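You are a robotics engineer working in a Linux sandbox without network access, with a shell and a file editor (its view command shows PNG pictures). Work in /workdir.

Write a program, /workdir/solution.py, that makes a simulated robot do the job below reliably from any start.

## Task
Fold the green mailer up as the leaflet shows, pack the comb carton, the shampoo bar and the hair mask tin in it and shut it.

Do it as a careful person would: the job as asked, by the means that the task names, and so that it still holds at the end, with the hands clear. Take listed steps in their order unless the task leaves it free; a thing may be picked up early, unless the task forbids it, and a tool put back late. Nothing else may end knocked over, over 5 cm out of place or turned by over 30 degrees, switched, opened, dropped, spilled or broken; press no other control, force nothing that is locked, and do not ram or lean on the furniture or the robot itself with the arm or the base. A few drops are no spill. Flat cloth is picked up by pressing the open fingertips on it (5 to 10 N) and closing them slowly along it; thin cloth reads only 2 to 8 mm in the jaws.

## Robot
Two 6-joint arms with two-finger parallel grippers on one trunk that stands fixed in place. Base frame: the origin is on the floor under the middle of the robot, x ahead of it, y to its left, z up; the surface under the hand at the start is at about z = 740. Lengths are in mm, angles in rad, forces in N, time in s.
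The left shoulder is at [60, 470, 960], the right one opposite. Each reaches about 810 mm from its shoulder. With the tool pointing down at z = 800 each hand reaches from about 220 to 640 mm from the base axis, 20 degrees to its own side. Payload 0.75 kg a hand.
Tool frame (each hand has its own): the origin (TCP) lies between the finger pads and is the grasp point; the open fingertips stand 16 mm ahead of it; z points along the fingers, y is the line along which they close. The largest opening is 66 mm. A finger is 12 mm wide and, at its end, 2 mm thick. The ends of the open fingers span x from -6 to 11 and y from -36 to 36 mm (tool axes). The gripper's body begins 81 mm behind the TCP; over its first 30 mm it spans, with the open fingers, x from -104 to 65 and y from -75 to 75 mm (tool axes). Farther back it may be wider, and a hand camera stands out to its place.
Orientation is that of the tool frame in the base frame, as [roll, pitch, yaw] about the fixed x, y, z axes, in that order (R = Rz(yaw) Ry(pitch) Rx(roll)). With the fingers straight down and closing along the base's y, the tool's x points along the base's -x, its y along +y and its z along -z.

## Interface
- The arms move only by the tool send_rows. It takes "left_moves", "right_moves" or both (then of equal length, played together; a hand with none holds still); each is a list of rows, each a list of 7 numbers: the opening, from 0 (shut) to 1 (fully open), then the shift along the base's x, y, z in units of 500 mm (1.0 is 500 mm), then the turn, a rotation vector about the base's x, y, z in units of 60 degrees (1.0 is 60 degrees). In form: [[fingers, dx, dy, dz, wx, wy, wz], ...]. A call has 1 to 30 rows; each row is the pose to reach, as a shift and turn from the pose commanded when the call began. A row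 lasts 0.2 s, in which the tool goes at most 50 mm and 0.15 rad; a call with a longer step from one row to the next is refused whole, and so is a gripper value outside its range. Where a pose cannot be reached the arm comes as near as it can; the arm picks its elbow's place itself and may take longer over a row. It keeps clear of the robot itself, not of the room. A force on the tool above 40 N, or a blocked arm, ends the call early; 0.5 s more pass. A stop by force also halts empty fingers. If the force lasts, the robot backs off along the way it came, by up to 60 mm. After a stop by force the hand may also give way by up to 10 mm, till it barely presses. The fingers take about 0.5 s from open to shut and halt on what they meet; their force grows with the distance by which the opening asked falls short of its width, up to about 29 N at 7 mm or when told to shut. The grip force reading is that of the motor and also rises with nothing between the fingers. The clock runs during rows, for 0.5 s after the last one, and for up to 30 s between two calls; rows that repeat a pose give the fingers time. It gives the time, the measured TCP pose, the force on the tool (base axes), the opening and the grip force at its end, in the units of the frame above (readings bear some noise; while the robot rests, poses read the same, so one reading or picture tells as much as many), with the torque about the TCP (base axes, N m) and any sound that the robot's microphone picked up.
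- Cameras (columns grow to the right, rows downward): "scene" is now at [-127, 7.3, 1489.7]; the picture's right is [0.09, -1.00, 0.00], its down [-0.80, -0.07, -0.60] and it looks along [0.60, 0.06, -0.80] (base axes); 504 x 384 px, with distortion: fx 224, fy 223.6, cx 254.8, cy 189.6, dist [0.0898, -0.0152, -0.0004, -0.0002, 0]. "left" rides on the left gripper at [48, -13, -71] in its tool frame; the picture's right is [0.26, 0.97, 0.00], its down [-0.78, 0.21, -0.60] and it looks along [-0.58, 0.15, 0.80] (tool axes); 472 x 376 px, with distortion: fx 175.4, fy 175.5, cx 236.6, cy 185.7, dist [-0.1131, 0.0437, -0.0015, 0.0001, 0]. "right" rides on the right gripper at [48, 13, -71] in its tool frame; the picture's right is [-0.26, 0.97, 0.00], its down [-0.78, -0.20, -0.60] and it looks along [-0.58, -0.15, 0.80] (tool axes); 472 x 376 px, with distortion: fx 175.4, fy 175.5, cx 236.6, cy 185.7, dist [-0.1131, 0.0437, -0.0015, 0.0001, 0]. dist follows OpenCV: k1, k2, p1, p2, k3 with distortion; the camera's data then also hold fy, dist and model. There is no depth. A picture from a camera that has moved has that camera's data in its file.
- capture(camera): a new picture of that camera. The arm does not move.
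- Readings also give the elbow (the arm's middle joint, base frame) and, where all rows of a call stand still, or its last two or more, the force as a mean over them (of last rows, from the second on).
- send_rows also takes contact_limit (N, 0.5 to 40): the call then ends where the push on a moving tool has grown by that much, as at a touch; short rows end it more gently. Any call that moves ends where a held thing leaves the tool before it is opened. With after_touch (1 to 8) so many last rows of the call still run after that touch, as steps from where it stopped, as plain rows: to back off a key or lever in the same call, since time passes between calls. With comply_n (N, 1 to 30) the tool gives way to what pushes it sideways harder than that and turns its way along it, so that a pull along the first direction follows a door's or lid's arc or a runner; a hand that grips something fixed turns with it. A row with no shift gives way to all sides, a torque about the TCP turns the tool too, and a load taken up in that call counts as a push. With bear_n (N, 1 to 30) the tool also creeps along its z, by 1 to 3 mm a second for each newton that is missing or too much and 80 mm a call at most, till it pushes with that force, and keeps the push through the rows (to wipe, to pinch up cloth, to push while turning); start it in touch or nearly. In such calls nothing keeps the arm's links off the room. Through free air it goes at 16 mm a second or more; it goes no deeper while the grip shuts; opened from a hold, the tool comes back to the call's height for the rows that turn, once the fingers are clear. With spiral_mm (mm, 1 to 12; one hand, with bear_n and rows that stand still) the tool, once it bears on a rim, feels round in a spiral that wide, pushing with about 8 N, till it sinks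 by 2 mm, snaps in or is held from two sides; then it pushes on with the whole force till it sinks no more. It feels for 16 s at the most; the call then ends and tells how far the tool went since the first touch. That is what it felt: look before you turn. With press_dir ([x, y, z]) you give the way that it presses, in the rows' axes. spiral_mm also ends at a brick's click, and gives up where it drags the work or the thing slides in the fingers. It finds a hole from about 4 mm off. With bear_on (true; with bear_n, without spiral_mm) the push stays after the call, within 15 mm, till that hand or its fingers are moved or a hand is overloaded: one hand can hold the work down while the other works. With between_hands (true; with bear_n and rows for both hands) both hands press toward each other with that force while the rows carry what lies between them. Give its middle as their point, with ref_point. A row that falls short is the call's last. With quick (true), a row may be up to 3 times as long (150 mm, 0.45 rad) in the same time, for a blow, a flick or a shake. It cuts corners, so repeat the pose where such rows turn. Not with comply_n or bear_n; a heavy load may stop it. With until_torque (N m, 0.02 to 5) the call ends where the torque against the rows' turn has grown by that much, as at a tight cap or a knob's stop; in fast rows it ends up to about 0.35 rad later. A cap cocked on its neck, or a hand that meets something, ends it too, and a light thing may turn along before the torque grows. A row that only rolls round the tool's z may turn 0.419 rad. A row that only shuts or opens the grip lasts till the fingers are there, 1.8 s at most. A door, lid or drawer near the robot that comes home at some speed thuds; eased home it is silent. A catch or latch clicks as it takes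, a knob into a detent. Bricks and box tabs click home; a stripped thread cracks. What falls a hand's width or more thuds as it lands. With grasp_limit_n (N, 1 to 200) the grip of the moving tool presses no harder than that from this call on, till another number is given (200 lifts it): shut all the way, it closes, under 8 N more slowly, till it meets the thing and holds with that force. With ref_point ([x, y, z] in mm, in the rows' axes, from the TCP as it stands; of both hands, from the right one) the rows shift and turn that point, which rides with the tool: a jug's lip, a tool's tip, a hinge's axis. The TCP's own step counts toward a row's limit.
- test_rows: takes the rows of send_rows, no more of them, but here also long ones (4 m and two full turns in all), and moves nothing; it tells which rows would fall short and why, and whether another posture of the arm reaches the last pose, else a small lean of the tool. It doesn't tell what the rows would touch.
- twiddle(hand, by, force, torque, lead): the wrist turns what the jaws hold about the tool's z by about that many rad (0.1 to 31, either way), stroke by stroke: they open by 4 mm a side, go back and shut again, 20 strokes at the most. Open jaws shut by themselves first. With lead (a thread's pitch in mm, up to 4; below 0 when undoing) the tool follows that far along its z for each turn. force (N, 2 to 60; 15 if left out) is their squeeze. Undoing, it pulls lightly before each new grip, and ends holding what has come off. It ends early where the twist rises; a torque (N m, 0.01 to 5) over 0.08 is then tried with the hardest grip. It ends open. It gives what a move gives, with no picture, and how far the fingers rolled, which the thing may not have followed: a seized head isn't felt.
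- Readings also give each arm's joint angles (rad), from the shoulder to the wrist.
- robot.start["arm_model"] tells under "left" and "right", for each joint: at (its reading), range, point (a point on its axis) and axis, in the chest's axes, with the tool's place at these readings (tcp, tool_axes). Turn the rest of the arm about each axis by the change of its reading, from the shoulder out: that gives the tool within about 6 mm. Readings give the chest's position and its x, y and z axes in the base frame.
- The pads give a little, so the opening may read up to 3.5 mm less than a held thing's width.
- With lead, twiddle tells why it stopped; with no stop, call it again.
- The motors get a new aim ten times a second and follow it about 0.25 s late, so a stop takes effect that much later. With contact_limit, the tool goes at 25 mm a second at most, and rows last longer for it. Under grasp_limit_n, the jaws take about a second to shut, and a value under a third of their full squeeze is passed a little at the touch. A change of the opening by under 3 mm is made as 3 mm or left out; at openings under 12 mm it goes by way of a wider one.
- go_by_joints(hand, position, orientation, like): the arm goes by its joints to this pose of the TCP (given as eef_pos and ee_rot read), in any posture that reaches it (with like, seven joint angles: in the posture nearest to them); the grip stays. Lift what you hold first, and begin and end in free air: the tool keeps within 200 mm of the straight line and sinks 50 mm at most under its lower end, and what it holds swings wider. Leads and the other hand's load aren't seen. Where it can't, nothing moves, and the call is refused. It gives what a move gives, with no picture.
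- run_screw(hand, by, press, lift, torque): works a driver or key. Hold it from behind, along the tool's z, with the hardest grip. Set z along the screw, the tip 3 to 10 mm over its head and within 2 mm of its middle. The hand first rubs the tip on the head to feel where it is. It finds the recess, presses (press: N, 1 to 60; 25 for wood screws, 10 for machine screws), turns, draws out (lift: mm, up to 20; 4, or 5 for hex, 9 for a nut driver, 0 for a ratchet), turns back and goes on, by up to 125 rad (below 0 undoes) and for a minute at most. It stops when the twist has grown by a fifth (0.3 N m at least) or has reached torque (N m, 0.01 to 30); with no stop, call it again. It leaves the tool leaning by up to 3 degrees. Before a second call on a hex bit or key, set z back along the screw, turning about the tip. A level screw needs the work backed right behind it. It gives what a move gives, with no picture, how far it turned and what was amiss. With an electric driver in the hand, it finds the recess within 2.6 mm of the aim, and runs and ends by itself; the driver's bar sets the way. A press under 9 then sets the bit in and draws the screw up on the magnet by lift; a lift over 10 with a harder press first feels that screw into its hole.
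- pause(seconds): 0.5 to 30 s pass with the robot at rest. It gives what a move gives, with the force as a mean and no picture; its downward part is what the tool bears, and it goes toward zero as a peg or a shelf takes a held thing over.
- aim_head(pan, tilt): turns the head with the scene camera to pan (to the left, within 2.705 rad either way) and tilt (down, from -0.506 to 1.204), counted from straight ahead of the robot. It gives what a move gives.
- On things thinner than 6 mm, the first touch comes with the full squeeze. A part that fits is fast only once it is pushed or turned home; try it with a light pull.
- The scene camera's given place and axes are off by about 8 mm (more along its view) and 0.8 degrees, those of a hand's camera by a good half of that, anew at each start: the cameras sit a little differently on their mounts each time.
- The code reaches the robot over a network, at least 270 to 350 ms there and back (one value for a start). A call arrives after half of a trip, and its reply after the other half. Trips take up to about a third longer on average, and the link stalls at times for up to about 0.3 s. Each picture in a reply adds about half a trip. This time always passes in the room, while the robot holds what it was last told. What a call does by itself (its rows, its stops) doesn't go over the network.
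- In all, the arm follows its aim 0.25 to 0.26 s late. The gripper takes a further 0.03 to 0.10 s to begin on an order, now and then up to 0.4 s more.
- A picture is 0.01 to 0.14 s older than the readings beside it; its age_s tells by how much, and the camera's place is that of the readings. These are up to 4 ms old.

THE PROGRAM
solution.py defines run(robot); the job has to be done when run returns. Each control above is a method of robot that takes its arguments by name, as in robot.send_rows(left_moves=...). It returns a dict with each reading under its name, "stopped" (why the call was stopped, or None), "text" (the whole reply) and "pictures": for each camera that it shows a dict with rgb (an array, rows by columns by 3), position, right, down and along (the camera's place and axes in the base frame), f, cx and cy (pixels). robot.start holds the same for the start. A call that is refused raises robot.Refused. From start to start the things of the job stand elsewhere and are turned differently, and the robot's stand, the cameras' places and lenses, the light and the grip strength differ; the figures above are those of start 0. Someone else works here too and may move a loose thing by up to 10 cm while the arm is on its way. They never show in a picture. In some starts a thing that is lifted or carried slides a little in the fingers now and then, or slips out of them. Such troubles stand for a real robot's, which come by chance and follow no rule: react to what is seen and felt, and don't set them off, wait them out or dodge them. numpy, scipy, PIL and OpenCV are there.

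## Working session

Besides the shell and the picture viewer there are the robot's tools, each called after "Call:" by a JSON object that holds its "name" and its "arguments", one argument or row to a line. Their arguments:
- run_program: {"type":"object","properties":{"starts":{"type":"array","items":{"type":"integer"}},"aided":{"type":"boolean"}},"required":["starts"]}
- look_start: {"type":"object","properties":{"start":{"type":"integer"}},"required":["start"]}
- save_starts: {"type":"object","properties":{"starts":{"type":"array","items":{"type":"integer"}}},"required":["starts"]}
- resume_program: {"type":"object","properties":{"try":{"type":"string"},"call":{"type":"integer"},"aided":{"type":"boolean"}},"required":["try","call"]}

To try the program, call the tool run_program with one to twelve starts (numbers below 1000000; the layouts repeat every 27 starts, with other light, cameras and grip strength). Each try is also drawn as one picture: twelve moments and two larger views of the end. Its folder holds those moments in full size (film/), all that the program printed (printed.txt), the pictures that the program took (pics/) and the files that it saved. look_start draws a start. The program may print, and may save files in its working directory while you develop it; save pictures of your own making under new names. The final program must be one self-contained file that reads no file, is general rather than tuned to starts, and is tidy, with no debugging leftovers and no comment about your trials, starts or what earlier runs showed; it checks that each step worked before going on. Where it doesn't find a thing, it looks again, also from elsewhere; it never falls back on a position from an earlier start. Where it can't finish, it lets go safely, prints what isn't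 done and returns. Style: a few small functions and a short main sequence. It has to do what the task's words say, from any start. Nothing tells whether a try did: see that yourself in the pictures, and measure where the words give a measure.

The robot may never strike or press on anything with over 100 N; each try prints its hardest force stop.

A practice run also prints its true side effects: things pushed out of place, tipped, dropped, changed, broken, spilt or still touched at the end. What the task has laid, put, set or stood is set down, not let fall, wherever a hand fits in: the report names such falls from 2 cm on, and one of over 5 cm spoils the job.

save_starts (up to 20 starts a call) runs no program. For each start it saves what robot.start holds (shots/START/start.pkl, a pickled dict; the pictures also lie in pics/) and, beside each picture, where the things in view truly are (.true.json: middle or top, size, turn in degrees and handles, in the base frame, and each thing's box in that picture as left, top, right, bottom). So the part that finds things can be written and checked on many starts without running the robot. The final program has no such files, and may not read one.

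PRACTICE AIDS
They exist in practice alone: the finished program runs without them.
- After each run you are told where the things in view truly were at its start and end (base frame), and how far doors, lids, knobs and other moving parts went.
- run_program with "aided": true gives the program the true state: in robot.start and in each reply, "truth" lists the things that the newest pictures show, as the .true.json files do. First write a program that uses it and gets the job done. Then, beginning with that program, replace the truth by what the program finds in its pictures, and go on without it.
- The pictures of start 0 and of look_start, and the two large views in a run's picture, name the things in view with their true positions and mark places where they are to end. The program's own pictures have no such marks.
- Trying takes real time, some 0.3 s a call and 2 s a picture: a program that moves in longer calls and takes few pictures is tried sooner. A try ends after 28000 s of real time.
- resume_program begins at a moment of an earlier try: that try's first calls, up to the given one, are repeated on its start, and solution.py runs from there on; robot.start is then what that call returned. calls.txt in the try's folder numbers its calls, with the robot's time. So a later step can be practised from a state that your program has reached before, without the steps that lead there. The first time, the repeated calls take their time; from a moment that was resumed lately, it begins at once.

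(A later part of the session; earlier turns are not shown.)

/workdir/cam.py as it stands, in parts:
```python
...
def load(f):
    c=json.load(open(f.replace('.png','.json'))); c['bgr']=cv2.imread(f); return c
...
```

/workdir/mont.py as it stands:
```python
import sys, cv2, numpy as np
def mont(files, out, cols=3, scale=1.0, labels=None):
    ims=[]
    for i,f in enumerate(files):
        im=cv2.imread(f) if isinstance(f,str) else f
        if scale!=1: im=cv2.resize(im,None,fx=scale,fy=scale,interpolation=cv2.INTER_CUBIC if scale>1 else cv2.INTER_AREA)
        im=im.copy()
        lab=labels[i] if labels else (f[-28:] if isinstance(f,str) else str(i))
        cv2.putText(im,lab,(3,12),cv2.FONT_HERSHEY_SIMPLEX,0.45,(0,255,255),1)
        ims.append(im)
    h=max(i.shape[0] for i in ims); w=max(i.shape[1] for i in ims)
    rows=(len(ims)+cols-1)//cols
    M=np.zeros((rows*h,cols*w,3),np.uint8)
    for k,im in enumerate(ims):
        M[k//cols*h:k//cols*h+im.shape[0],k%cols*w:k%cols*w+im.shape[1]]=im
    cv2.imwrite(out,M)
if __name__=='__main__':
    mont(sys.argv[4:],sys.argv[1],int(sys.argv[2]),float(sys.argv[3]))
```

```bash
cd /workdir && P=runs/138_start350/pics; python3 mont.py v/a.png 3 1.1 $P/057_scene.png $P/060_left.png $P/064_left.png $P/068_scene.png $P/070_left.png $P/076_scene.png; python3 - <<'E'
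import json
for n in ('060_left','064_left','070_left'):
    j=json.load(open(f'runs/138_start350/pics/{n}.json')); print(n,{k:j[k] for k in j if k in('position','along')})
E
sed -n '/^def parked/,/^def joints_of/p' solution.py; sed -n '/^def find_good/,/^# ---/p' solution.py
```

```text
060_left {'position': [366.3, 127.4, 895.4], 'along': [-0.1872, 0.547, -0.8159]}
064_left {'position': [199.8, 252.4, 891.9], 'along': [0.5672, -0.5369, -0.6246]}
070_left {'position': [179.5, 284.2, 892.0], 'along': [0.5698, -0.5332, -0.6254]}
def parked(hand):
    point = np.array([340.0, 340.0 * SIDE[hand], 980.0])
    return pose(point, leaning(hand, point, 10))


def view_pose(arm, target, distance, out, aside, roll, floor=TABLE + 50):
    """A pose from which the hand's camera has target in the half of its picture that the fingers leave free."""
    for more in range(0, 60, 5):
        R = leaning(arm.name, target, out + more, aside, roll)
        camera = pose(R=R) @ CAMERA[arm.name]
        T = pose(target - apply(camera, distance * unit([0, -0.4, 1])), R)
        hull = apply(T, HULL)
        T[2, 3] += max(0, floor - hull[:, 2].min(), 880 - hull[hull[:, 0] < 215, 2].min(initial=880))
        q = arm.joints(T)
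        if margin(q) > 0.12 and q[2] > 0.9 and hull[:, 0].max() < 630:
            return T
    return None


def by_joints(arm, T):
    """A path to T that is straight in the joints, but does not dip."""
    a, b, errors, height = arm.aim.copy(), arm.joints(T), arm.errors.copy(), arm.goal[2, 3]

    def way(u):
        tool = true_tool(arm.name, a + u * (b - a), errors)
        tool[2, 3] = max(tool[2, 3], mix(height, T[2, 3], u))
        return tool
    return way


def joints_of(hand, picture):
def find_good(name, picture, camera, middle=(430, -260), span=(300, 700), foot=TABLE):
    """The pose of a good that stands at the height foot, within span of middle; or None."""
    mask, (points, normals), height = colour_mask(picture, name), rim_of(name), GOODS[name][2]
    cells = grid(*(np.arange(m - s, m + s, 6.0) for m, s in zip(middle, span)), [foot + height])
    cells = cells[sample(cv2.blur(mask, (5, 5)), project(picture, camera, cells)) > 0.2]
    if not len(cells):
        return None
    if name != TIN:
        mask = np.maximum(mask, 0.85 * colour_mask(picture, "glare"))
    mask = cv2.GaussianBlur(mask, (0, 0), 1)

    def scores(tried, inset):
        axes = Rotation.from_rotvec(np.radians(tried[:, 2:]) * Z).as_matrix().transpose(0, 2, 1)
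        rim, out = points @ axes + np.c_[tried[:, :2], 0 * tried[:, 2] + foot][:, None], normals @ axes
        rim[..., 2] += height * ((np.sum(out * (camera[:3, 3] - rim), -1) < 0) | (name == TIN))
        inside, outside = (sample(mask, project(picture, camera, rim + d * out), d > 0) for d in (-inset, inset))
        return np.mean(inside * (1 - outside), axis=1)

    turning = name != TIN
    tried = np.array([[x, y, yaw] for x, y, _ in cells for yaw in range(0, 1 + 170 * turning, 15)])
    best = tried[scores(tried, 7).argmax()]
    for step, inset in ((2, 4), (0.7, 2), (0.3, 1.5)):
        tried = best + step * grid(range(-3, 4), range(-3, 4), np.arange(-3 * turning, 3 * turning + 1) * 1.5)
        best = tried[scores(tried, inset).argmax()]
    return pose([*best[:2], foot], rot(Z, best[2])) if scores(best[None], 6)[0] > 0.6 else None


# ------------------------------------------------------------- calibration
```

View /workdir/v/a.png

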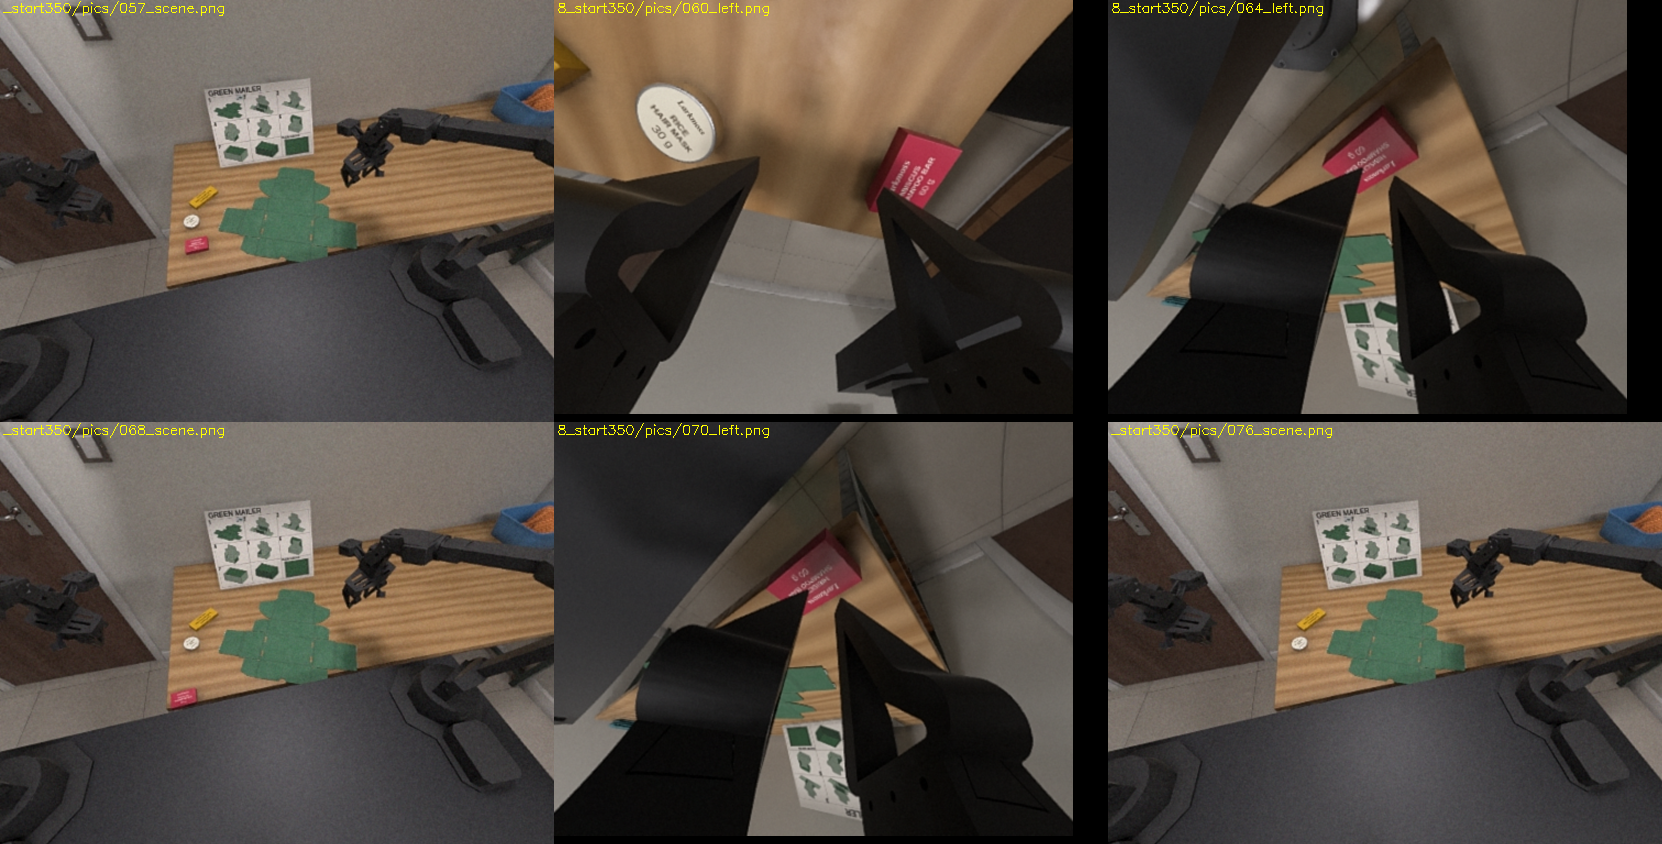

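```bash
cd /workdir && sed -n '/^def put_in/,$p' src/h_pack.py; sed -n '/^def leaning/,/^def parked/p' solution.py; grep -n "^GOODS\|^HULL\|^COMB" -A1 solution.py; cat mc.py | head -60
```

```text
def put_in(job, name, height, plan):
    """Carries a held good in over the right wall and sets it down. Tells whether it is in the box."""
    rig, (source, grip, goal) = job.rig, plan
    goal = inv(job.box) @ goal
    at = lambda x, y, z: job.box @ pose([x, y, z], goal[:3, :3])
    rig.go({RIGHT: level_way(rig[RIGHT], source, grip, at(245, -50, 0))}, speed=150)
    rig.go({RIGHT: at(235, -50, 98) @ grip})
    rig.settle(RIGHT)
    job.locate()
    if not holds(job, RIGHT, name):
        return False
    rig.go({RIGHT: at(0, -28, 98) @ grip}, rest=1)
    held = holds(job, RIGHT, name)
    if held:
        held = set_down(job, RIGHT, name, job.box @ goal, grip, 6)
        rig.go({RIGHT: raised(job.box @ goal @ grip, 15)}, speed=50)
        rig.go({RIGHT: at(0, -28, 98) @ grip}, speed=70)
    inside = held or height_in_box(job, name, (height, CARD)) is not None
    rig.go({RIGHT: at(235, -50, 98) @ grip}, speed=150)
    return inside


def height_in_box(job, name, heights):
    """The height, of some, at which the hands' cameras see a good lie in the box; or None."""
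    for hand in (RIGHT, LEFT):
        shot = job.shot(hand)
        for height in heights:
            seen = find_good(name, *shot, job.box[:2, 3], (70, 70), TABLE + height)
            if seen is not None and (abs(apply(inv(job.box), seen[:3, 3])[:2]) < [70, 45]).all():
                return height
    return None


def pack_good(job, name, height):
    """Sets a good in the middle of the box, on what lies there up to a height.

    The carton is held near one end and laid in with the other end first, as the hand would wedge deeper down."""
    y, over, pitch, yaws, grip = (-10, 13, 13, (0, 180), (0, 40)) if name == COMB else (-4, 1, 0, (90,), (-12, 0))
    for _ in range(5):
        goals = [job.box @ pose([0, y, height + over], rot(Z, yaw) @ rot(Y, -pitch)) for yaw in yaws]
        plan = pick(job, RIGHT, name, goals, [grip])
        if plan is None:
            store(job, name, job.bare)
        elif put_in(job, name, height, plan):
            return
        else:
            job.park(RIGHT)
            find(job, name, RIGHT)
    raise Failed(f"the {name} could not be brought into the box")


def pack(job):
    height = CARD
    for name in GOODS:
        pack_good(job, name, height)
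        height += GOODS[name][2]
    for hand in HANDS:
        job.park(hand)
def leaning(hand, point, out, aside=0, roll=0):
    """Tool axes that lean away from the shoulder by out degrees, as seen from there towards point."""
    x, y = (point - shoulder(hand))[:2]
    return turn(Z * np.arctan2(y, x)) @ rot(Y, -out) @ rot(X, aside) @ DOWN @ rot(Z, roll)


def parked(hand):
667:COMB, SHAMPOO, TIN = "comb carton", "shampoo bar", "hair mask tin"
668:GOODS = {COMB: (110, 42, 16), SHAMPOO: (72, 48, 20), TIN: (56, 56, 18)}
669-# The least and most redness, yellowness and lightness, beside the table's wood.
--
724:HULL = np.array([[0, y, 16] for y in (-36, 36)] + [[-104, y, z] for y in (-25, 25) for z in (-81, -140)]
725-                + [[x, y, z] for x in (-35, 35) for y in (-75, 75) for z in (-81, -125)] + [[65, 0, -70]])
# mc.py N : least joint margins per function, with random calibration errors and a mailer that lies a little off
import sys,glob,pickle,json
N=int(sys.argv[1]); sys.argv=['dry.py','e40.py','L']
s=open('dry.py').read(); exec(s[:s.index("if sys.argv[2]=='L'")])
Rig.go=_go0; rng=np.random.default_rng(1); RES={}
def run0(self,**o):
    self.queue=[]
    for h in HANDS: self[h].q=self[h].aim.copy()
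Rig.run=run0; tell=lambda *a,**k:None; say=lambda *a:None
def caller():
    f=sys._getframe(2)
    while f.f_code.co_name in('travel','hover','trace','park','back_off','watch','carry','tilt'): f=f.f_back
    return '%s:%d'%(f.f_code.co_name,f.f_lineno)
M=[9,None]
def margin(q):
    m=_margin(q)
    if sys._getframe(1).f_code.co_name=='go':
        if m<M[0]: M[:]=m,q
        return 1
    return m
def go(self,paths,*a,**k):
    M[:]=9,None; c=caller()
    try: _go0(self,paths,*a,**k)
    except Failed: M[0]=-1
    if M[1] is not None: RES.setdefault(c+' '+''.join(h[0] for h in paths),[]).append(tuple(M))
Rig.go=go
def loc(self,*a):
    if not hasattr(self,'nom') or apart(self.box,self.last)>15: self.nom=self.box
    self.box=self.last=slid(self.nom,*(rng.normal(size=3)*[7,7,3.5])) if rng.random()<0.5 else self.box
Job.locate=loc
for i in range(N):
    k=ideal(i%27); j=k['j']; JOB[0]=j
    for h in HANDS: j.rig[h].errors=rng.normal(size=18)*ERROR_SPREAD*np.r_[[.7]*6,[.5]*12]
    j.goods={g:flat(*sp,rng.uniform(0,180)) for g,sp in zip(GOODS,[(350,-770),(350,-640),(480,-640)])}; j.bare=STORE
    try:
        for name,step in STEPS[1:]: step(j)
    except Failed as e: print(i,e)
for c,v in RES.items():
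    m=np.array([x[0] for x in v])
    if m.min()<0.08: print(c,'n',len(m),'bad',(m<0.02).sum(),'min %.2f med %.2f'%(m.min(),np.median(m)),np.degrees(v[m.argmin()][1]).astype(int))
```

```bash
cd /workdir; ls; wc -l src/*.py; cat src/h_pack.py
```

```text
an.py
an4.py
an5.py
best.py
build.sh
cal1.py
cal2.py
calls.py
cam.py
chk.py
dev.py
dev0.py
dev_v5.py
dry.py
e1.py
e10.py
e11.py
e12.py
e13.py
e14.py
e15.py
e16.py
e17.py
e18.py
e19.py
e2.py
e20.py
e21.py
e22.py
e23.py
e24.py
e25.py
e26.py
e27.py
e28.py
e29.py
e3.py
e30.py
e31.py
e32.py
e33.py
e34.py
e35.py
e36.py
e37.py
e38.py
e39.py
e4.py
e40.py
e41.py
e42.py
e43.py
e44.py
e45.py
e46.py
e47.py
e48.py
e49.py
e5.py
e50.py
e51.py
e52.py
e53.py
e54.py
e55.py
e56.py
e57.py
e58.py
e59.py
e6.py
e60.py
e61.py
e62.py
e63.py
e64.py
e65.py
e66.py
e67.py
e68.py
e69.py
e7.py
e70.py
e71.py
e8.py
e9.py
final_v1.py
final_v2.py
final_v3.py
final_v4.py
forces.py
fw.py
go.sh
hand.py
jt.py
kin.py
last.sh
lay.py
lay2.py
lf.py
lg.py
lib.py
ll.sh
lo.sh
look.py
m1.py
m2.py
m3.py
mc.py
mont.py
multi.py
over.py
peek.py
peek2.py
peek3.py
pics
probe.py
pv.sh
res.py
runs
scan.py
sh.sh
shots
solution.py
src
src_v1
src_v10
src_v2
src_v3
src_v4
src_v5
src_v6
src_v7
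src_v8
src_v9
st.sh
st2.sh
start0
strip.py
sub.py
sweep.py
t.py
t10.py
t11.py
t2.py
t3.py
t4.py
t5.py
t6.py
t7.py
t8.py
t9.py
tips.py
tpl.pkl
tpl0.py
v
vis.py
xlib.py
xlib0.py
  162 src/a_geom.py
  215 src/b_arm.py
   39 src/c_model.py
  124 src/c_see.py
  121 src/c_track.py
   55 src/c_wares.py
  124 src/d_cal.py
  114 src/e_job.py
  133 src/f_walls.py
  192 src/g_sides.py
  244 src/h_pack.py
  163 src/i_lid.py
   36 src/j_main.py
 1722 total


# -------------------------------------------------------- moving the goods

HOVER, CARRY = 60, 32
HUB = [(340, 0), (370, -35), (310, -30), (310, 30), (390, 10)]
STORE = [(x, y) for y in (-640, -770) for x in (320, 440, 560)]
OUTSIDE = np.vstack([HULL] + [[2.5 + x * (5 + 0.28 * d), y * out, 16 - d] for d in (0, 10, 20, 35, 55)
                              for out in (33, 35 + 0.44 * d) for x in (-1, 0, 1) for y in (-1, 1)])


def find(job, name, hand):
    """Looks for a good on the table with the head's camera, then with a hand's from two sides."""
    for camera, roll in (("scene", 0), ("scene", 90), (hand, 0), (hand, 90)):
        if camera == hand or roll:
            middle = job.goods.get(name, flat(430, 150, 0))[:3, 3]
            T = view_pose(job.rig[hand], middle, 330, 10, 0, roll * SIDE[hand])
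            job.travel(hand, parked(hand) if T is None or camera != hand else T, OPEN)
        found = find_good(name, *job.shot(camera))
        if found is not None:
            job.goods[name] = found
            return
    raise Failed(f"the {name} was not found")


def clearance(job, T, name):
    """How far the open hand at T stays from the other goods, the robot's stand and the table's far side."""
    points = apply(T, OUTSIDE)
    high = points[points[:, 2] > TABLE + 40]
    gaps = [high[high[:, 2] < 860, 0].min(initial=999) - 195, max(640, T[0, 3] + 90) - high[:, 0].max()]
    for other in job.goods.keys() - {name}:
        beside = abs(apply(inv(job.goods[other]), points)) - np.multiply(GOODS[other], [0.5, 0.5, 1])
        gaps.append(np.linalg.norm(np.maximum(beside, 0), axis=1).min())
    return min(gaps)


def level_way(arm, start, grip, goal):
    """The tool's path that carries a thing straight and level, turning it the way that the joints allow."""
    a, b = arm.joints(start @ grip), arm.joints(goal @ grip)
    heading = lambda u: (true_tool(arm.name, mix(a, b, u), arm.errors) @ inv(grip))[:3, 0]
    return lambda u: raised(pose(mix(start[:3, 3], goal[:3, 3], u), frame(Z, heading(u))) @ grip, CARRY)


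def plan_move(job, hand, name, goals, grips):
    """The best (pose of the good, grip, goal) for moving it in one go; or None."""
    arm = job.rig[hand]

    def cost(T):
        room = min(margin(arm.joints(raised(T, z))) for z in (0, HOVER))
        gap = clearance(job, T, name) if room > 0.05 else 0
        return np.inf if gap < 2 else -60 * min(room, 0.5) - 2 * min(gap, 14)
    sources, plans = [slid(job.goods[name], 0, 0, yaw) for yaw in range(0, 360, 20 if name == TIN else 180)], []
    for lean, shift in grips:
        grip = tip_at([shift, 0, 10], axes(lean, 180, 0), TIP - 5 * Z)
        ends = [(cost(goal @ grip) + 0.05 * apart(pose(goals[0][:3, 3]), pose(goal[:3, 3])), goal) for goal in goals]
        for source in sources:
            price, roll = cost(source @ grip) + 0.3 * abs(lean) + 0.5 * shift, arm.joints(source @ grip)[5]
            plans += [(price + more + 2 * abs(arm.joints(goal @ grip)[5] - roll), source, grip, goal)
                      for more, goal in ends if price + more < np.inf]
    for _, *plan in sorted(plans, key=lambda plan: plan[0]):
        way = level_way(arm, *plan)
        if min(margin(arm.joints(way(u))) for u in np.linspace(0, 1, 12)) > 0.05:
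            return plan
    return None


def holds(job, hand, name):
    job.rig.run()
    return -7 < job.rig[hand].gap - GOODS[name][1] < 5


def grasp(job, hand, name, T):
    """Comes down to T, takes the good gently and lifts it. Tells whether it is held."""
    rig = job.rig
    rig.go({hand: by_joints(rig[hand], raised(T, HOVER))})
    rig.go({hand: raised(T, 25)}, speed=70)
    rig.go({hand: T}, speed=50, rest=1)
    rig.squeeze(hand, 8)
    rig.go({hand: raised(T, CARRY)}, speed=70, rest=2)
    return holds(job, hand, name)


def pick(job, hand, name, goals, grips):
    """Takes a good so that it can be set down at one of the goals. Gives the plan, or None if there is none."""
    aside = 0
    for _ in range(7):
        plan = plan_move(job, hand, name, goals, grips)
        if plan is None:
            job.park(hand)
            return None
        source, grip, goal = plan
        job.travel(hand, between(raised(source @ grip, HOVER), parked(hand), aside), OPEN)
        seen = find_good(name, *job.shot(hand), source[:2, 3], (140, 140))
        if seen is None:
            find(job, name, hand)
            aside = (aside + 0.1) % 0.3
            continue
        job.goods[name] = seen
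        seen = pose(seen[:3, 3], source[:3, :3]) if name == TIN else min(
            (seen, slid(seen, 0, 0, 180)), key=lambda T: apart(T, source))
        if apart(seen, source) < 8 and grasp(job, hand, name, seen @ grip):
            return seen, grip, goal
    raise Failed(f"the {name} could not be picked up")


def set_down(job, hand, name, goal, grip, spare):
    """Tells whether the good was still in the jaws when it got there."""
    job.rig.go({hand: goal @ grip}, speed=50, rest=2)
    held = holds(job, hand, name)
    job.rig.go({}, opening={hand: min(OPEN, GOODS[name][1] + spare)}, rest=3)
    job.rig.run(grasp_limit_n=200)
    return held


def shift(job, hand, name, spots, leans=(0, 12, -12, 25, -25, 35, 45)):
    """Moves a good to one of some spots on the table. Tells whether this hand can."""
    goals = [pose([*spot, TABLE + 2], rot(Z, yaw)) for spot in spots for yaw in range(0, 360, 20)]
    grips = [(lean, along) for lean in leans for along in (0, 25)[:1 + (name == COMB)]]
    for _ in range(4):
        plan = pick(job, hand, name, goals, grips)
        if plan is None:
            return False
        _, grip, goal = plan
        job.rig.go({hand: level_way(job.rig[hand], *plan)}, speed=150)
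        done = holds(job, hand, name) and set_down(job, hand, name, goal, grip, 14)
        job.rig.go({hand: raised(goal @ grip, HOVER)})
        job.park(hand)
        if done:
            job.goods[name] = raised(goal, -2)
            return True
        find(job, name, hand)
    raise Failed(f"the {name} keeps slipping from the fingers")


def draw_near(job, name):
    """Drags a good that cannot be gripped towards the nearer shoulder, with the fingertips on its top."""
    rig, hand = job.rig, LEFT if job.goods[name][1, 3] > 0 else RIGHT

    def touch(good, nearer):
        top = apply(good, GOODS[name][2] * Z)
        away = (top - shoulder(hand)) * [1, 1, 0]
        lean = np.interp(np.linalg.norm(away) - nearer, [560, 700], [15, 44])
        return tip_at(top - nearer * unit(away), leaning(hand, top, lean))
    job.travel(hand, raised(touch(job.goods[name], 30), HOVER), 16)
    seen = find_good(name, *job.shot(hand), job.goods[name][:2, 3], (20, 20))
    if seen is not None:
        far = np.clip(np.linalg.norm((seen[:3, 3] - shoulder(hand))[:2]) - 565, 40, 100)
        rig.go({hand: raised(touch(seen, 6), 20)})
        rig.go({hand: touch(seen, 6)}, speed=30)
        job.press(hand, 5, 4)
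        rig.go({hand: lambda u: touch(seen, 6 + far * u)}, speed=40, rest=2)
        job.back_off(hand, HOVER)
    job.park(hand)
    find(job, name, hand)


def free_of_goods(job, spots, name, distance):
    return [spot for spot in spots if all(np.linalg.norm(job.goods[other][:2, 3] - spot) > distance
                                          for other in job.goods.keys() - {name})]


def store(job, name, spots):
    """Brings a good to one of some spots on the right; the left hand fetches what the right one cannot reach."""
    spots = free_of_goods(job, spots, name, 110)[:2]
    for _ in range(4):
        if shift(job, RIGHT, name, spots, (0, 12, -12, 25, -25)):
            return
        if job.goods[name][1, 3] > -200 and not job.angles:
            shift(job, LEFT, name, free_of_goods(job, HUB, name, 110))
        if shift(job, RIGHT, name, spots):
            return
        draw_near(job, name)
    raise Failed(f"the {name} cannot be reached")


def set_aside(job):
    """Moves the goods out of the way of the folding, to bare table."""
    for name in GOODS:
        find(job, name, LEFT)
    picture, camera = job.shot("scene")
    wood, patch = colour_mask(picture, "wood"), grid(np.linspace(-70, 70, 8), np.linspace(-70, 70, 8), [TABLE])
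    job.bare = [spot for spot in STORE if sample(wood, project(picture, camera, patch + [*spot, 0])).mean() > 0.9]
    for name in sorted(GOODS, key=lambda name: np.linalg.norm(job.goods[name][:2, 3] - [370, -40])):
        store(job, name, job.bare)


def put_in(job, name, height, plan):
    """Carries a held good in over the right wall and sets it down. Tells whether it is in the box."""
    rig, (source, grip, goal) = job.rig, plan
    goal = inv(job.box) @ goal
    at = lambda x, y, z: job.box @ pose([x, y, z], goal[:3, :3])
    rig.go({RIGHT: level_way(rig[RIGHT], source, grip, at(245, -50, 0))}, speed=150)
    rig.go({RIGHT: at(235, -50, 98) @ grip})
    rig.settle(RIGHT)
    job.locate()
    if not holds(job, RIGHT, name):
        return False
    rig.go({RIGHT: at(0, -28, 98) @ grip}, rest=1)
    held = holds(job, RIGHT, name)
    if held:
        held = set_down(job, RIGHT, name, job.box @ goal, grip, 6)
        rig.go({RIGHT: raised(job.box @ goal @ grip, 15)}, speed=50)
        rig.go({RIGHT: at(0, -28, 98) @ grip}, speed=70)
    inside = held or height_in_box(job, name, (height, CARD)) is not None
    rig.go({RIGHT: at(235, -50, 98) @ grip}, speed=150)
    return inside


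def height_in_box(job, name, heights):
    """The height, of some, at which the hands' cameras see a good lie in the box; or None."""
    for hand in (RIGHT, LEFT):
        shot = job.shot(hand)
        for height in heights:
            seen = find_good(name, *shot, job.box[:2, 3], (70, 70), TABLE + height)
            if seen is not None and (abs(apply(inv(job.box), seen[:3, 3])[:2]) < [70, 45]).all():
                return height
    return None


def pack_good(job, name, height):
    """Sets a good in the middle of the box, on what lies there up to a height.

    The carton is held near one end and laid in with the other end first, as the hand would wedge deeper down."""
    y, over, pitch, yaws, grip = (-10, 13, 13, (0, 180), (0, 40)) if name == COMB else (-4, 1, 0, (90,), (-12, 0))
    for _ in range(5):
        goals = [job.box @ pose([0, y, height + over], rot(Z, yaw) @ rot(Y, -pitch)) for yaw in yaws]
        plan = pick(job, RIGHT, name, goals, [grip])
        if plan is None:
            store(job, name, job.bare)
        elif put_in(job, name, height, plan):
            return
        else:
            job.park(RIGHT)
            find(job, name, RIGHT)
    raise Failed(f"the {name} could not be brought into the box")


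def pack(job):
    height = CARD
    for name in GOODS:
        pack_good(job, name, height)
        height += GOODS[name][2]
    for hand in HANDS:
        job.park(hand)
```

```bash
cd /workdir; cat src/a_geom.py src/e_job.py src/j_main.py; diff solution.py final_v4.py && echo same
```

```text
"""Folds the green mailer, packs the three goods in it and shuts it. Lengths are in mm, angles in degrees."""
import re
from contextlib import suppress

import cv2
import numpy as np
from scipy.ndimage import map_coordinates
from scipy.spatial.transform import Rotation

# ---------------------------------------------------------------- geometry

X, Y, Z = np.eye(3)
LEFT, RIGHT = HANDS = ("left", "right")
SIDE = {LEFT: 1, RIGHT: -1}
TABLE, FAR_EDGE = 740.0, 645.0
DOWN = np.diag([-1.0, 1.0, -1.0])


class Failed(Exception):
    """A step did not work and cannot be made good."""


class Stopped(Failed):
    """The robot ended a move early."""


def require(condition, trouble):
    if not condition:
        raise Failed(trouble)


def unit(v):
    v = np.asarray(v, float)
    return v / np.linalg.norm(v)


def turn(vector):
    return cv2.Rodrigues(np.asarray(vector, float))[0]


def rot(axis, degrees):
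    return turn(unit(axis) * np.radians(degrees))


def turn_vector(R):
    return Rotation.from_matrix(R).as_rotvec()


def frame(z, x):
    z = unit(z)
    x = unit(np.asarray(x, float) - np.dot(x, z) * z)
    return np.column_stack([x, np.cross(z, x), z])


def pose(p=(0, 0, 0), R=np.eye(3)):
    T = np.eye(4)
    T[:3, :3], T[:3, 3] = R, p
    return T


def small(v):
    """The pose of a shift (mm) and a turn vector (degrees)."""
    return pose(v[:3], turn(np.radians(v[3:])))


def flat(x, y, yaw):
    return pose([x, y, TABLE], rot(Z, yaw))


def inv(T):
    return pose(-T[:3, :3].T @ T[:3, 3], T[:3, :3].T)


def apply(T, points):
    return np.asarray(points, float) @ T[:3, :3].T + T[:3, 3]


def diff(A, B):
    """Shift (mm) and turn (degrees) from A to B, in their common axes."""
    return np.r_[B[:3, 3] - A[:3, 3], np.degrees(turn_vector(B[:3, :3] @ A[:3, :3].T))]


def local(A, B):
    return diff(np.eye(4), inv(A) @ B)


def slid(T, x, y, yaw):
    return T @ small([x, y, 0, 0, 0, yaw])


def raised(T, height):
    return pose([0, 0, height]) @ T


def apart(A, B):
    """How far two poses are apart, in mm; a degree counts as one."""
    return np.linalg.norm(diff(A, B))


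def mix(a, b, u):
    return a + (b - a) * u


def between(A, B, u):
    d = diff(A, B) * u
    return pose(A[:3, 3] + d[:3], turn(np.radians(d[3:])) @ A[:3, :3])


def sin(degrees):
    return np.sin(np.radians(degrees))


def cos(degrees):
    return np.cos(np.radians(degrees))


def descend(residuals, x, rounds):
    """Gauss-Newton; after the first rounds, residuals far over 3 count less."""
    for i in range(rounds):
        r = residuals(x)
        J = np.column_stack([(residuals(x + e) - r) / 1e-3 for e in np.eye(len(x)) * 1e-3])
        w = 1 / np.hypot(1, r / 3) if i > 1 else np.ones(len(r))
        x = x - np.linalg.solve(J.T @ (J * w[:, None]), J.T @ (w * r))
    return x


# -------------------------------------------------------------- kinematics

LIMITS = np.array([[-3.054, 3.054], [-1.815, 1.222], [0.035, 3.107],
                   [-3.054, 3.054], [-1.833, 2.199], [-3.054, 3.054]])
LINKS = np.array([[0, 0, 0], [59.6, 0, 300], [0, 0, 200], [0, 0, 100], [0, 0, 104.7], [0, 0, 95]])


def shoulder(hand):
    return np.array([60.0, 470.0 * SIDE[hand], 960.0])


def forward(hand, q):
    roll, p, R = -SIDE[hand] * Z, shoulder(hand), np.eye(3)
    for axis, angle, link in zip((roll, Y, Y, roll, Y, roll), q, LINKS):
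        R = R @ turn(axis * angle)
        p = p + R @ link
    return pose(p, R)


def inverse(hand, T):
    """Joint angles for a tool pose; beyond its reach the arm is stretched out."""
    w = T[:3, 3] - 199.7 * T[:3, 2] - shoulder(hand)
    a, b, bend = np.hypot(59.6, 300), 300.0, np.arctan2(59.6, 300)
    d = min(np.linalg.norm(w), a + b - 1e-6)
    pan = np.arctan2(w[1], w[0])
    lift = np.arctan2(np.hypot(*w[:2]), w[2]) - np.arccos((a * a + d * d - b * b) / (2 * a * d)) - bend
    elbow = np.pi - np.arccos((a * a + b * b - d * d) / (2 * a * b)) + bend
    M = (turn(Z * pan) @ turn(Y * (lift + elbow))).T @ T[:3, :3]
    s = -SIDE[hand]
    return np.array([s * pan, lift, elbow, s * np.arctan2(M[1, 2], M[0, 2]),
                     np.arccos(np.clip(M[2, 2], -1, 1)), s * np.arctan2(M[2, 1], -M[2, 0])])


def margin(q):
    """How far (rad) a posture is from the joints' ends, a straight elbow and a straight wrist."""
    return min((q - LIMITS[:, 0]).min(), (LIMITS[:, 1] - q).min(), q[2] - 0.3, q[4] - 0.1)


# ------------------------------------------------------- the state of work

def axes(lean, toward, camera):
    """Tool axes: the fingers point down, by lean degrees towards one compass direction; the camera is on another."""
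    return rot(Z, toward) @ rot(Y, -lean) @ DOWN @ rot(Z, toward + 180 - camera)


def tip_at(point, R, tip=TIP):
    """The tool's pose with axes R and a fingertip at a point."""
    return pose(np.array(point, float) - R @ tip, R)


def finger(R, way, opening):
    """In the tool's frame, the tip of the finger that lies farther along a direction."""
    return TIP + np.sign(R[:, 1] @ way) * opening / 2 * Y


def through(points, u):
    """The point at 0..1 of a line through evenly timed points."""
    return np.array([np.interp(u, np.linspace(0, 1, len(points)), column) for column in np.transpose(points)])


class Job:
    """Where the mailer and the goods are, how far each crease is bent, and the moves that all steps share."""

    def __init__(self, rig):
        self.rig, self.angles, self.goods, self.bare = rig, {}, {}, []
        self.box, self.head_error = calibrate(rig)

    def panel(self, name, angles):
        """A panel's pose in the mailer's frame, with some creases at other angles than they have."""
        return panel_poses({**self.angles, **angles})[name]

    def shot(self, camera):
        """A new picture, and the true pose of its camera."""
        picture = self.rig.look(camera)
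        if camera == "scene":
            return picture, self.head_error @ camera_pose(picture)
        return picture, true_camera(camera, joints_of(camera, picture), self.rig[camera].errors)

    def locate(self, doubts={}, *mishaps):
        """Corrects the mailer's pose and the doubtful angles; takes a mishap's angles if they fit clearly better."""
        views = [View(*self.shot(hand)) for hand in HANDS]

        def fit_from(guess):
            yield fit_mailer(views, guess, self.angles, doubts)
            for angles in mishaps:
                *fit, share = fit_mailer(views, guess, self.angles | angles, doubts | dict.fromkeys(angles, 10))
                yield *fit, share - 0.08
        fits = list(fit_from(self.box))
        for camera in ("scene", *HANDS):
            if max(fit[2] for fit in fits) < 0.45:
                guess = search_mailer(*self.shot(camera), self.angles, self.box, 120, 32)
                fits += [] if guess is None else fit_from(guess)
        self.box, self.angles, share = max(fits, key=lambda fit: fit[2])
        require(share > 0.25, "the mailer is not to be seen in the shape that it should have")

    def travel(self, hand, T, opening):
        self.rig.go({hand: by_joints(self.rig[hand], T)}, speed=200, opening={hand: opening})
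        self.rig.settle(hand)

    def hover(self, hand, place, opening, *doubts):
        """Goes to a pose that place() gives from the mailer's, and follows the mailer if it has moved."""
        for _ in range(3):
            aim = place()
            self.travel(hand, aim, opening)
            self.locate(*doubts)
            if apart(aim, place()) < 8:
                return

    def park(self, hand):
        self.rig.go({hand: by_joints(self.rig[hand], parked(hand))}, speed=200)

    def watch(self, hand):
        """Puts a free hand where its camera sees the mailer's side."""
        s = -SIDE[hand]
        self.travel(hand, self.box @ tip_at([s * 190, -20, 130], axes(20, 90 + s * 50, 90 - s * 40)), 0)

    def press(self, hand, force, rest=1):
        self.rig.go({}, push={hand: [0, 0, -force]}, rest=rest)

    def back_off(self, hand, distance, opening=None):
        self.press(hand, 0, 0)
        if opening is not None:
            self.rig.go({}, opening={hand: opening}, rest=4)
        self.rig.go({hand: self.rig[hand].goal @ pose([0, 0, -distance])}, rest=2)

    def pinch(self, hand, what, thickness=CARD):
        """Shuts the jaws and makes sure that card of that thickness is between them."""
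        self.rig.go({}, opening={hand: 0}, rest=4)
        self.rig.run()
        require(-2.2 < self.rig[hand].gap - thickness < 3, f"the {what} is not in the jaws")

    def trace(self, hand, shape, keys, speed, steps=4):
        """Goes through the poses and openings that shape gives along a line of keys."""
        for u in np.linspace(0, 1, steps * (len(keys) - 1) + 1)[1:]:
            T, opening = shape(self, hand, *through(keys, u))
            self.rig.go({hand: T}, speed=speed, opening={hand: opening})

    def carry(self, hand, goal, limit=np.inf, lift=4):
        """Slides the held mailer over the table, with its rim short of a limit ahead."""
        grip, start = inv(self.box) @ self.rig[hand].goal, self.box

        def way(u):
            box = between(start, goal, u)
            return pose([min(0, limit - apply(box, RIM)[:, 0].max()), 0, lift * min(1, 8 * u, 8 - 8 * u)]) @ box @ grip
        self.rig.go({hand: way}, speed=70, push={hand: [0, 0, 0]})
        self.box = way(1) @ inv(grip)

    def tilt(self, hand, point, axis, degrees, grip):
        """Tips the held mailer about a line of its own frame."""
        self.rig.go({hand: self.box @ pose(point, rot(axis, degrees)) @ pose(-np.array(point, float)) @ grip}, speed=50)


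# ----------------------------------------------------------- main sequence

STEPS = [("setting the goods aside", set_aside), ("raising the front and back walls", raise_walls),
         ("folding the left side", fold_left_side), ("folding the right side", fold_right_side),
         ("packing the goods", pack), ("shutting the lid", shut)]


def let_go(rig, hand):
    """Lowers a held good till it stands, opens the jaws, and takes the hand out of the way."""
    arm = rig[hand]
    if arm.opening == 0 and arm.gap > 30:
        with suppress(Stopped):
            rig.go({hand: raised(arm.goal, TABLE + 22 - arm.goal[2, 3])}, speed=40)
            rig.run(contact_limit=8)
    rig.go({}, opening={hand: min(OPEN, arm.gap + 12)}, rest=4)
    rig.go({hand: arm.goal @ pose([0, 0, -90])})
    rig.go({hand: by_joints(arm, parked(hand))})
    rig.run()


def run(robot):
    rig, steps = Rig(robot), list(STEPS)
    try:
        job = Job(rig)
        while steps:
            steps[0][1](job)
            steps.pop(0)
        print("The mailer is folded, packed and shut.")
    except (Failed, robot.Refused) as trouble:
        print(f"Stopped: {trouble}. Not done: {', '.join(name for name, _ in steps)}.")
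        for hand in HANDS:
            rig.forget()
            with suppress(Failed, robot.Refused):
                let_go(rig, hand)
same
```

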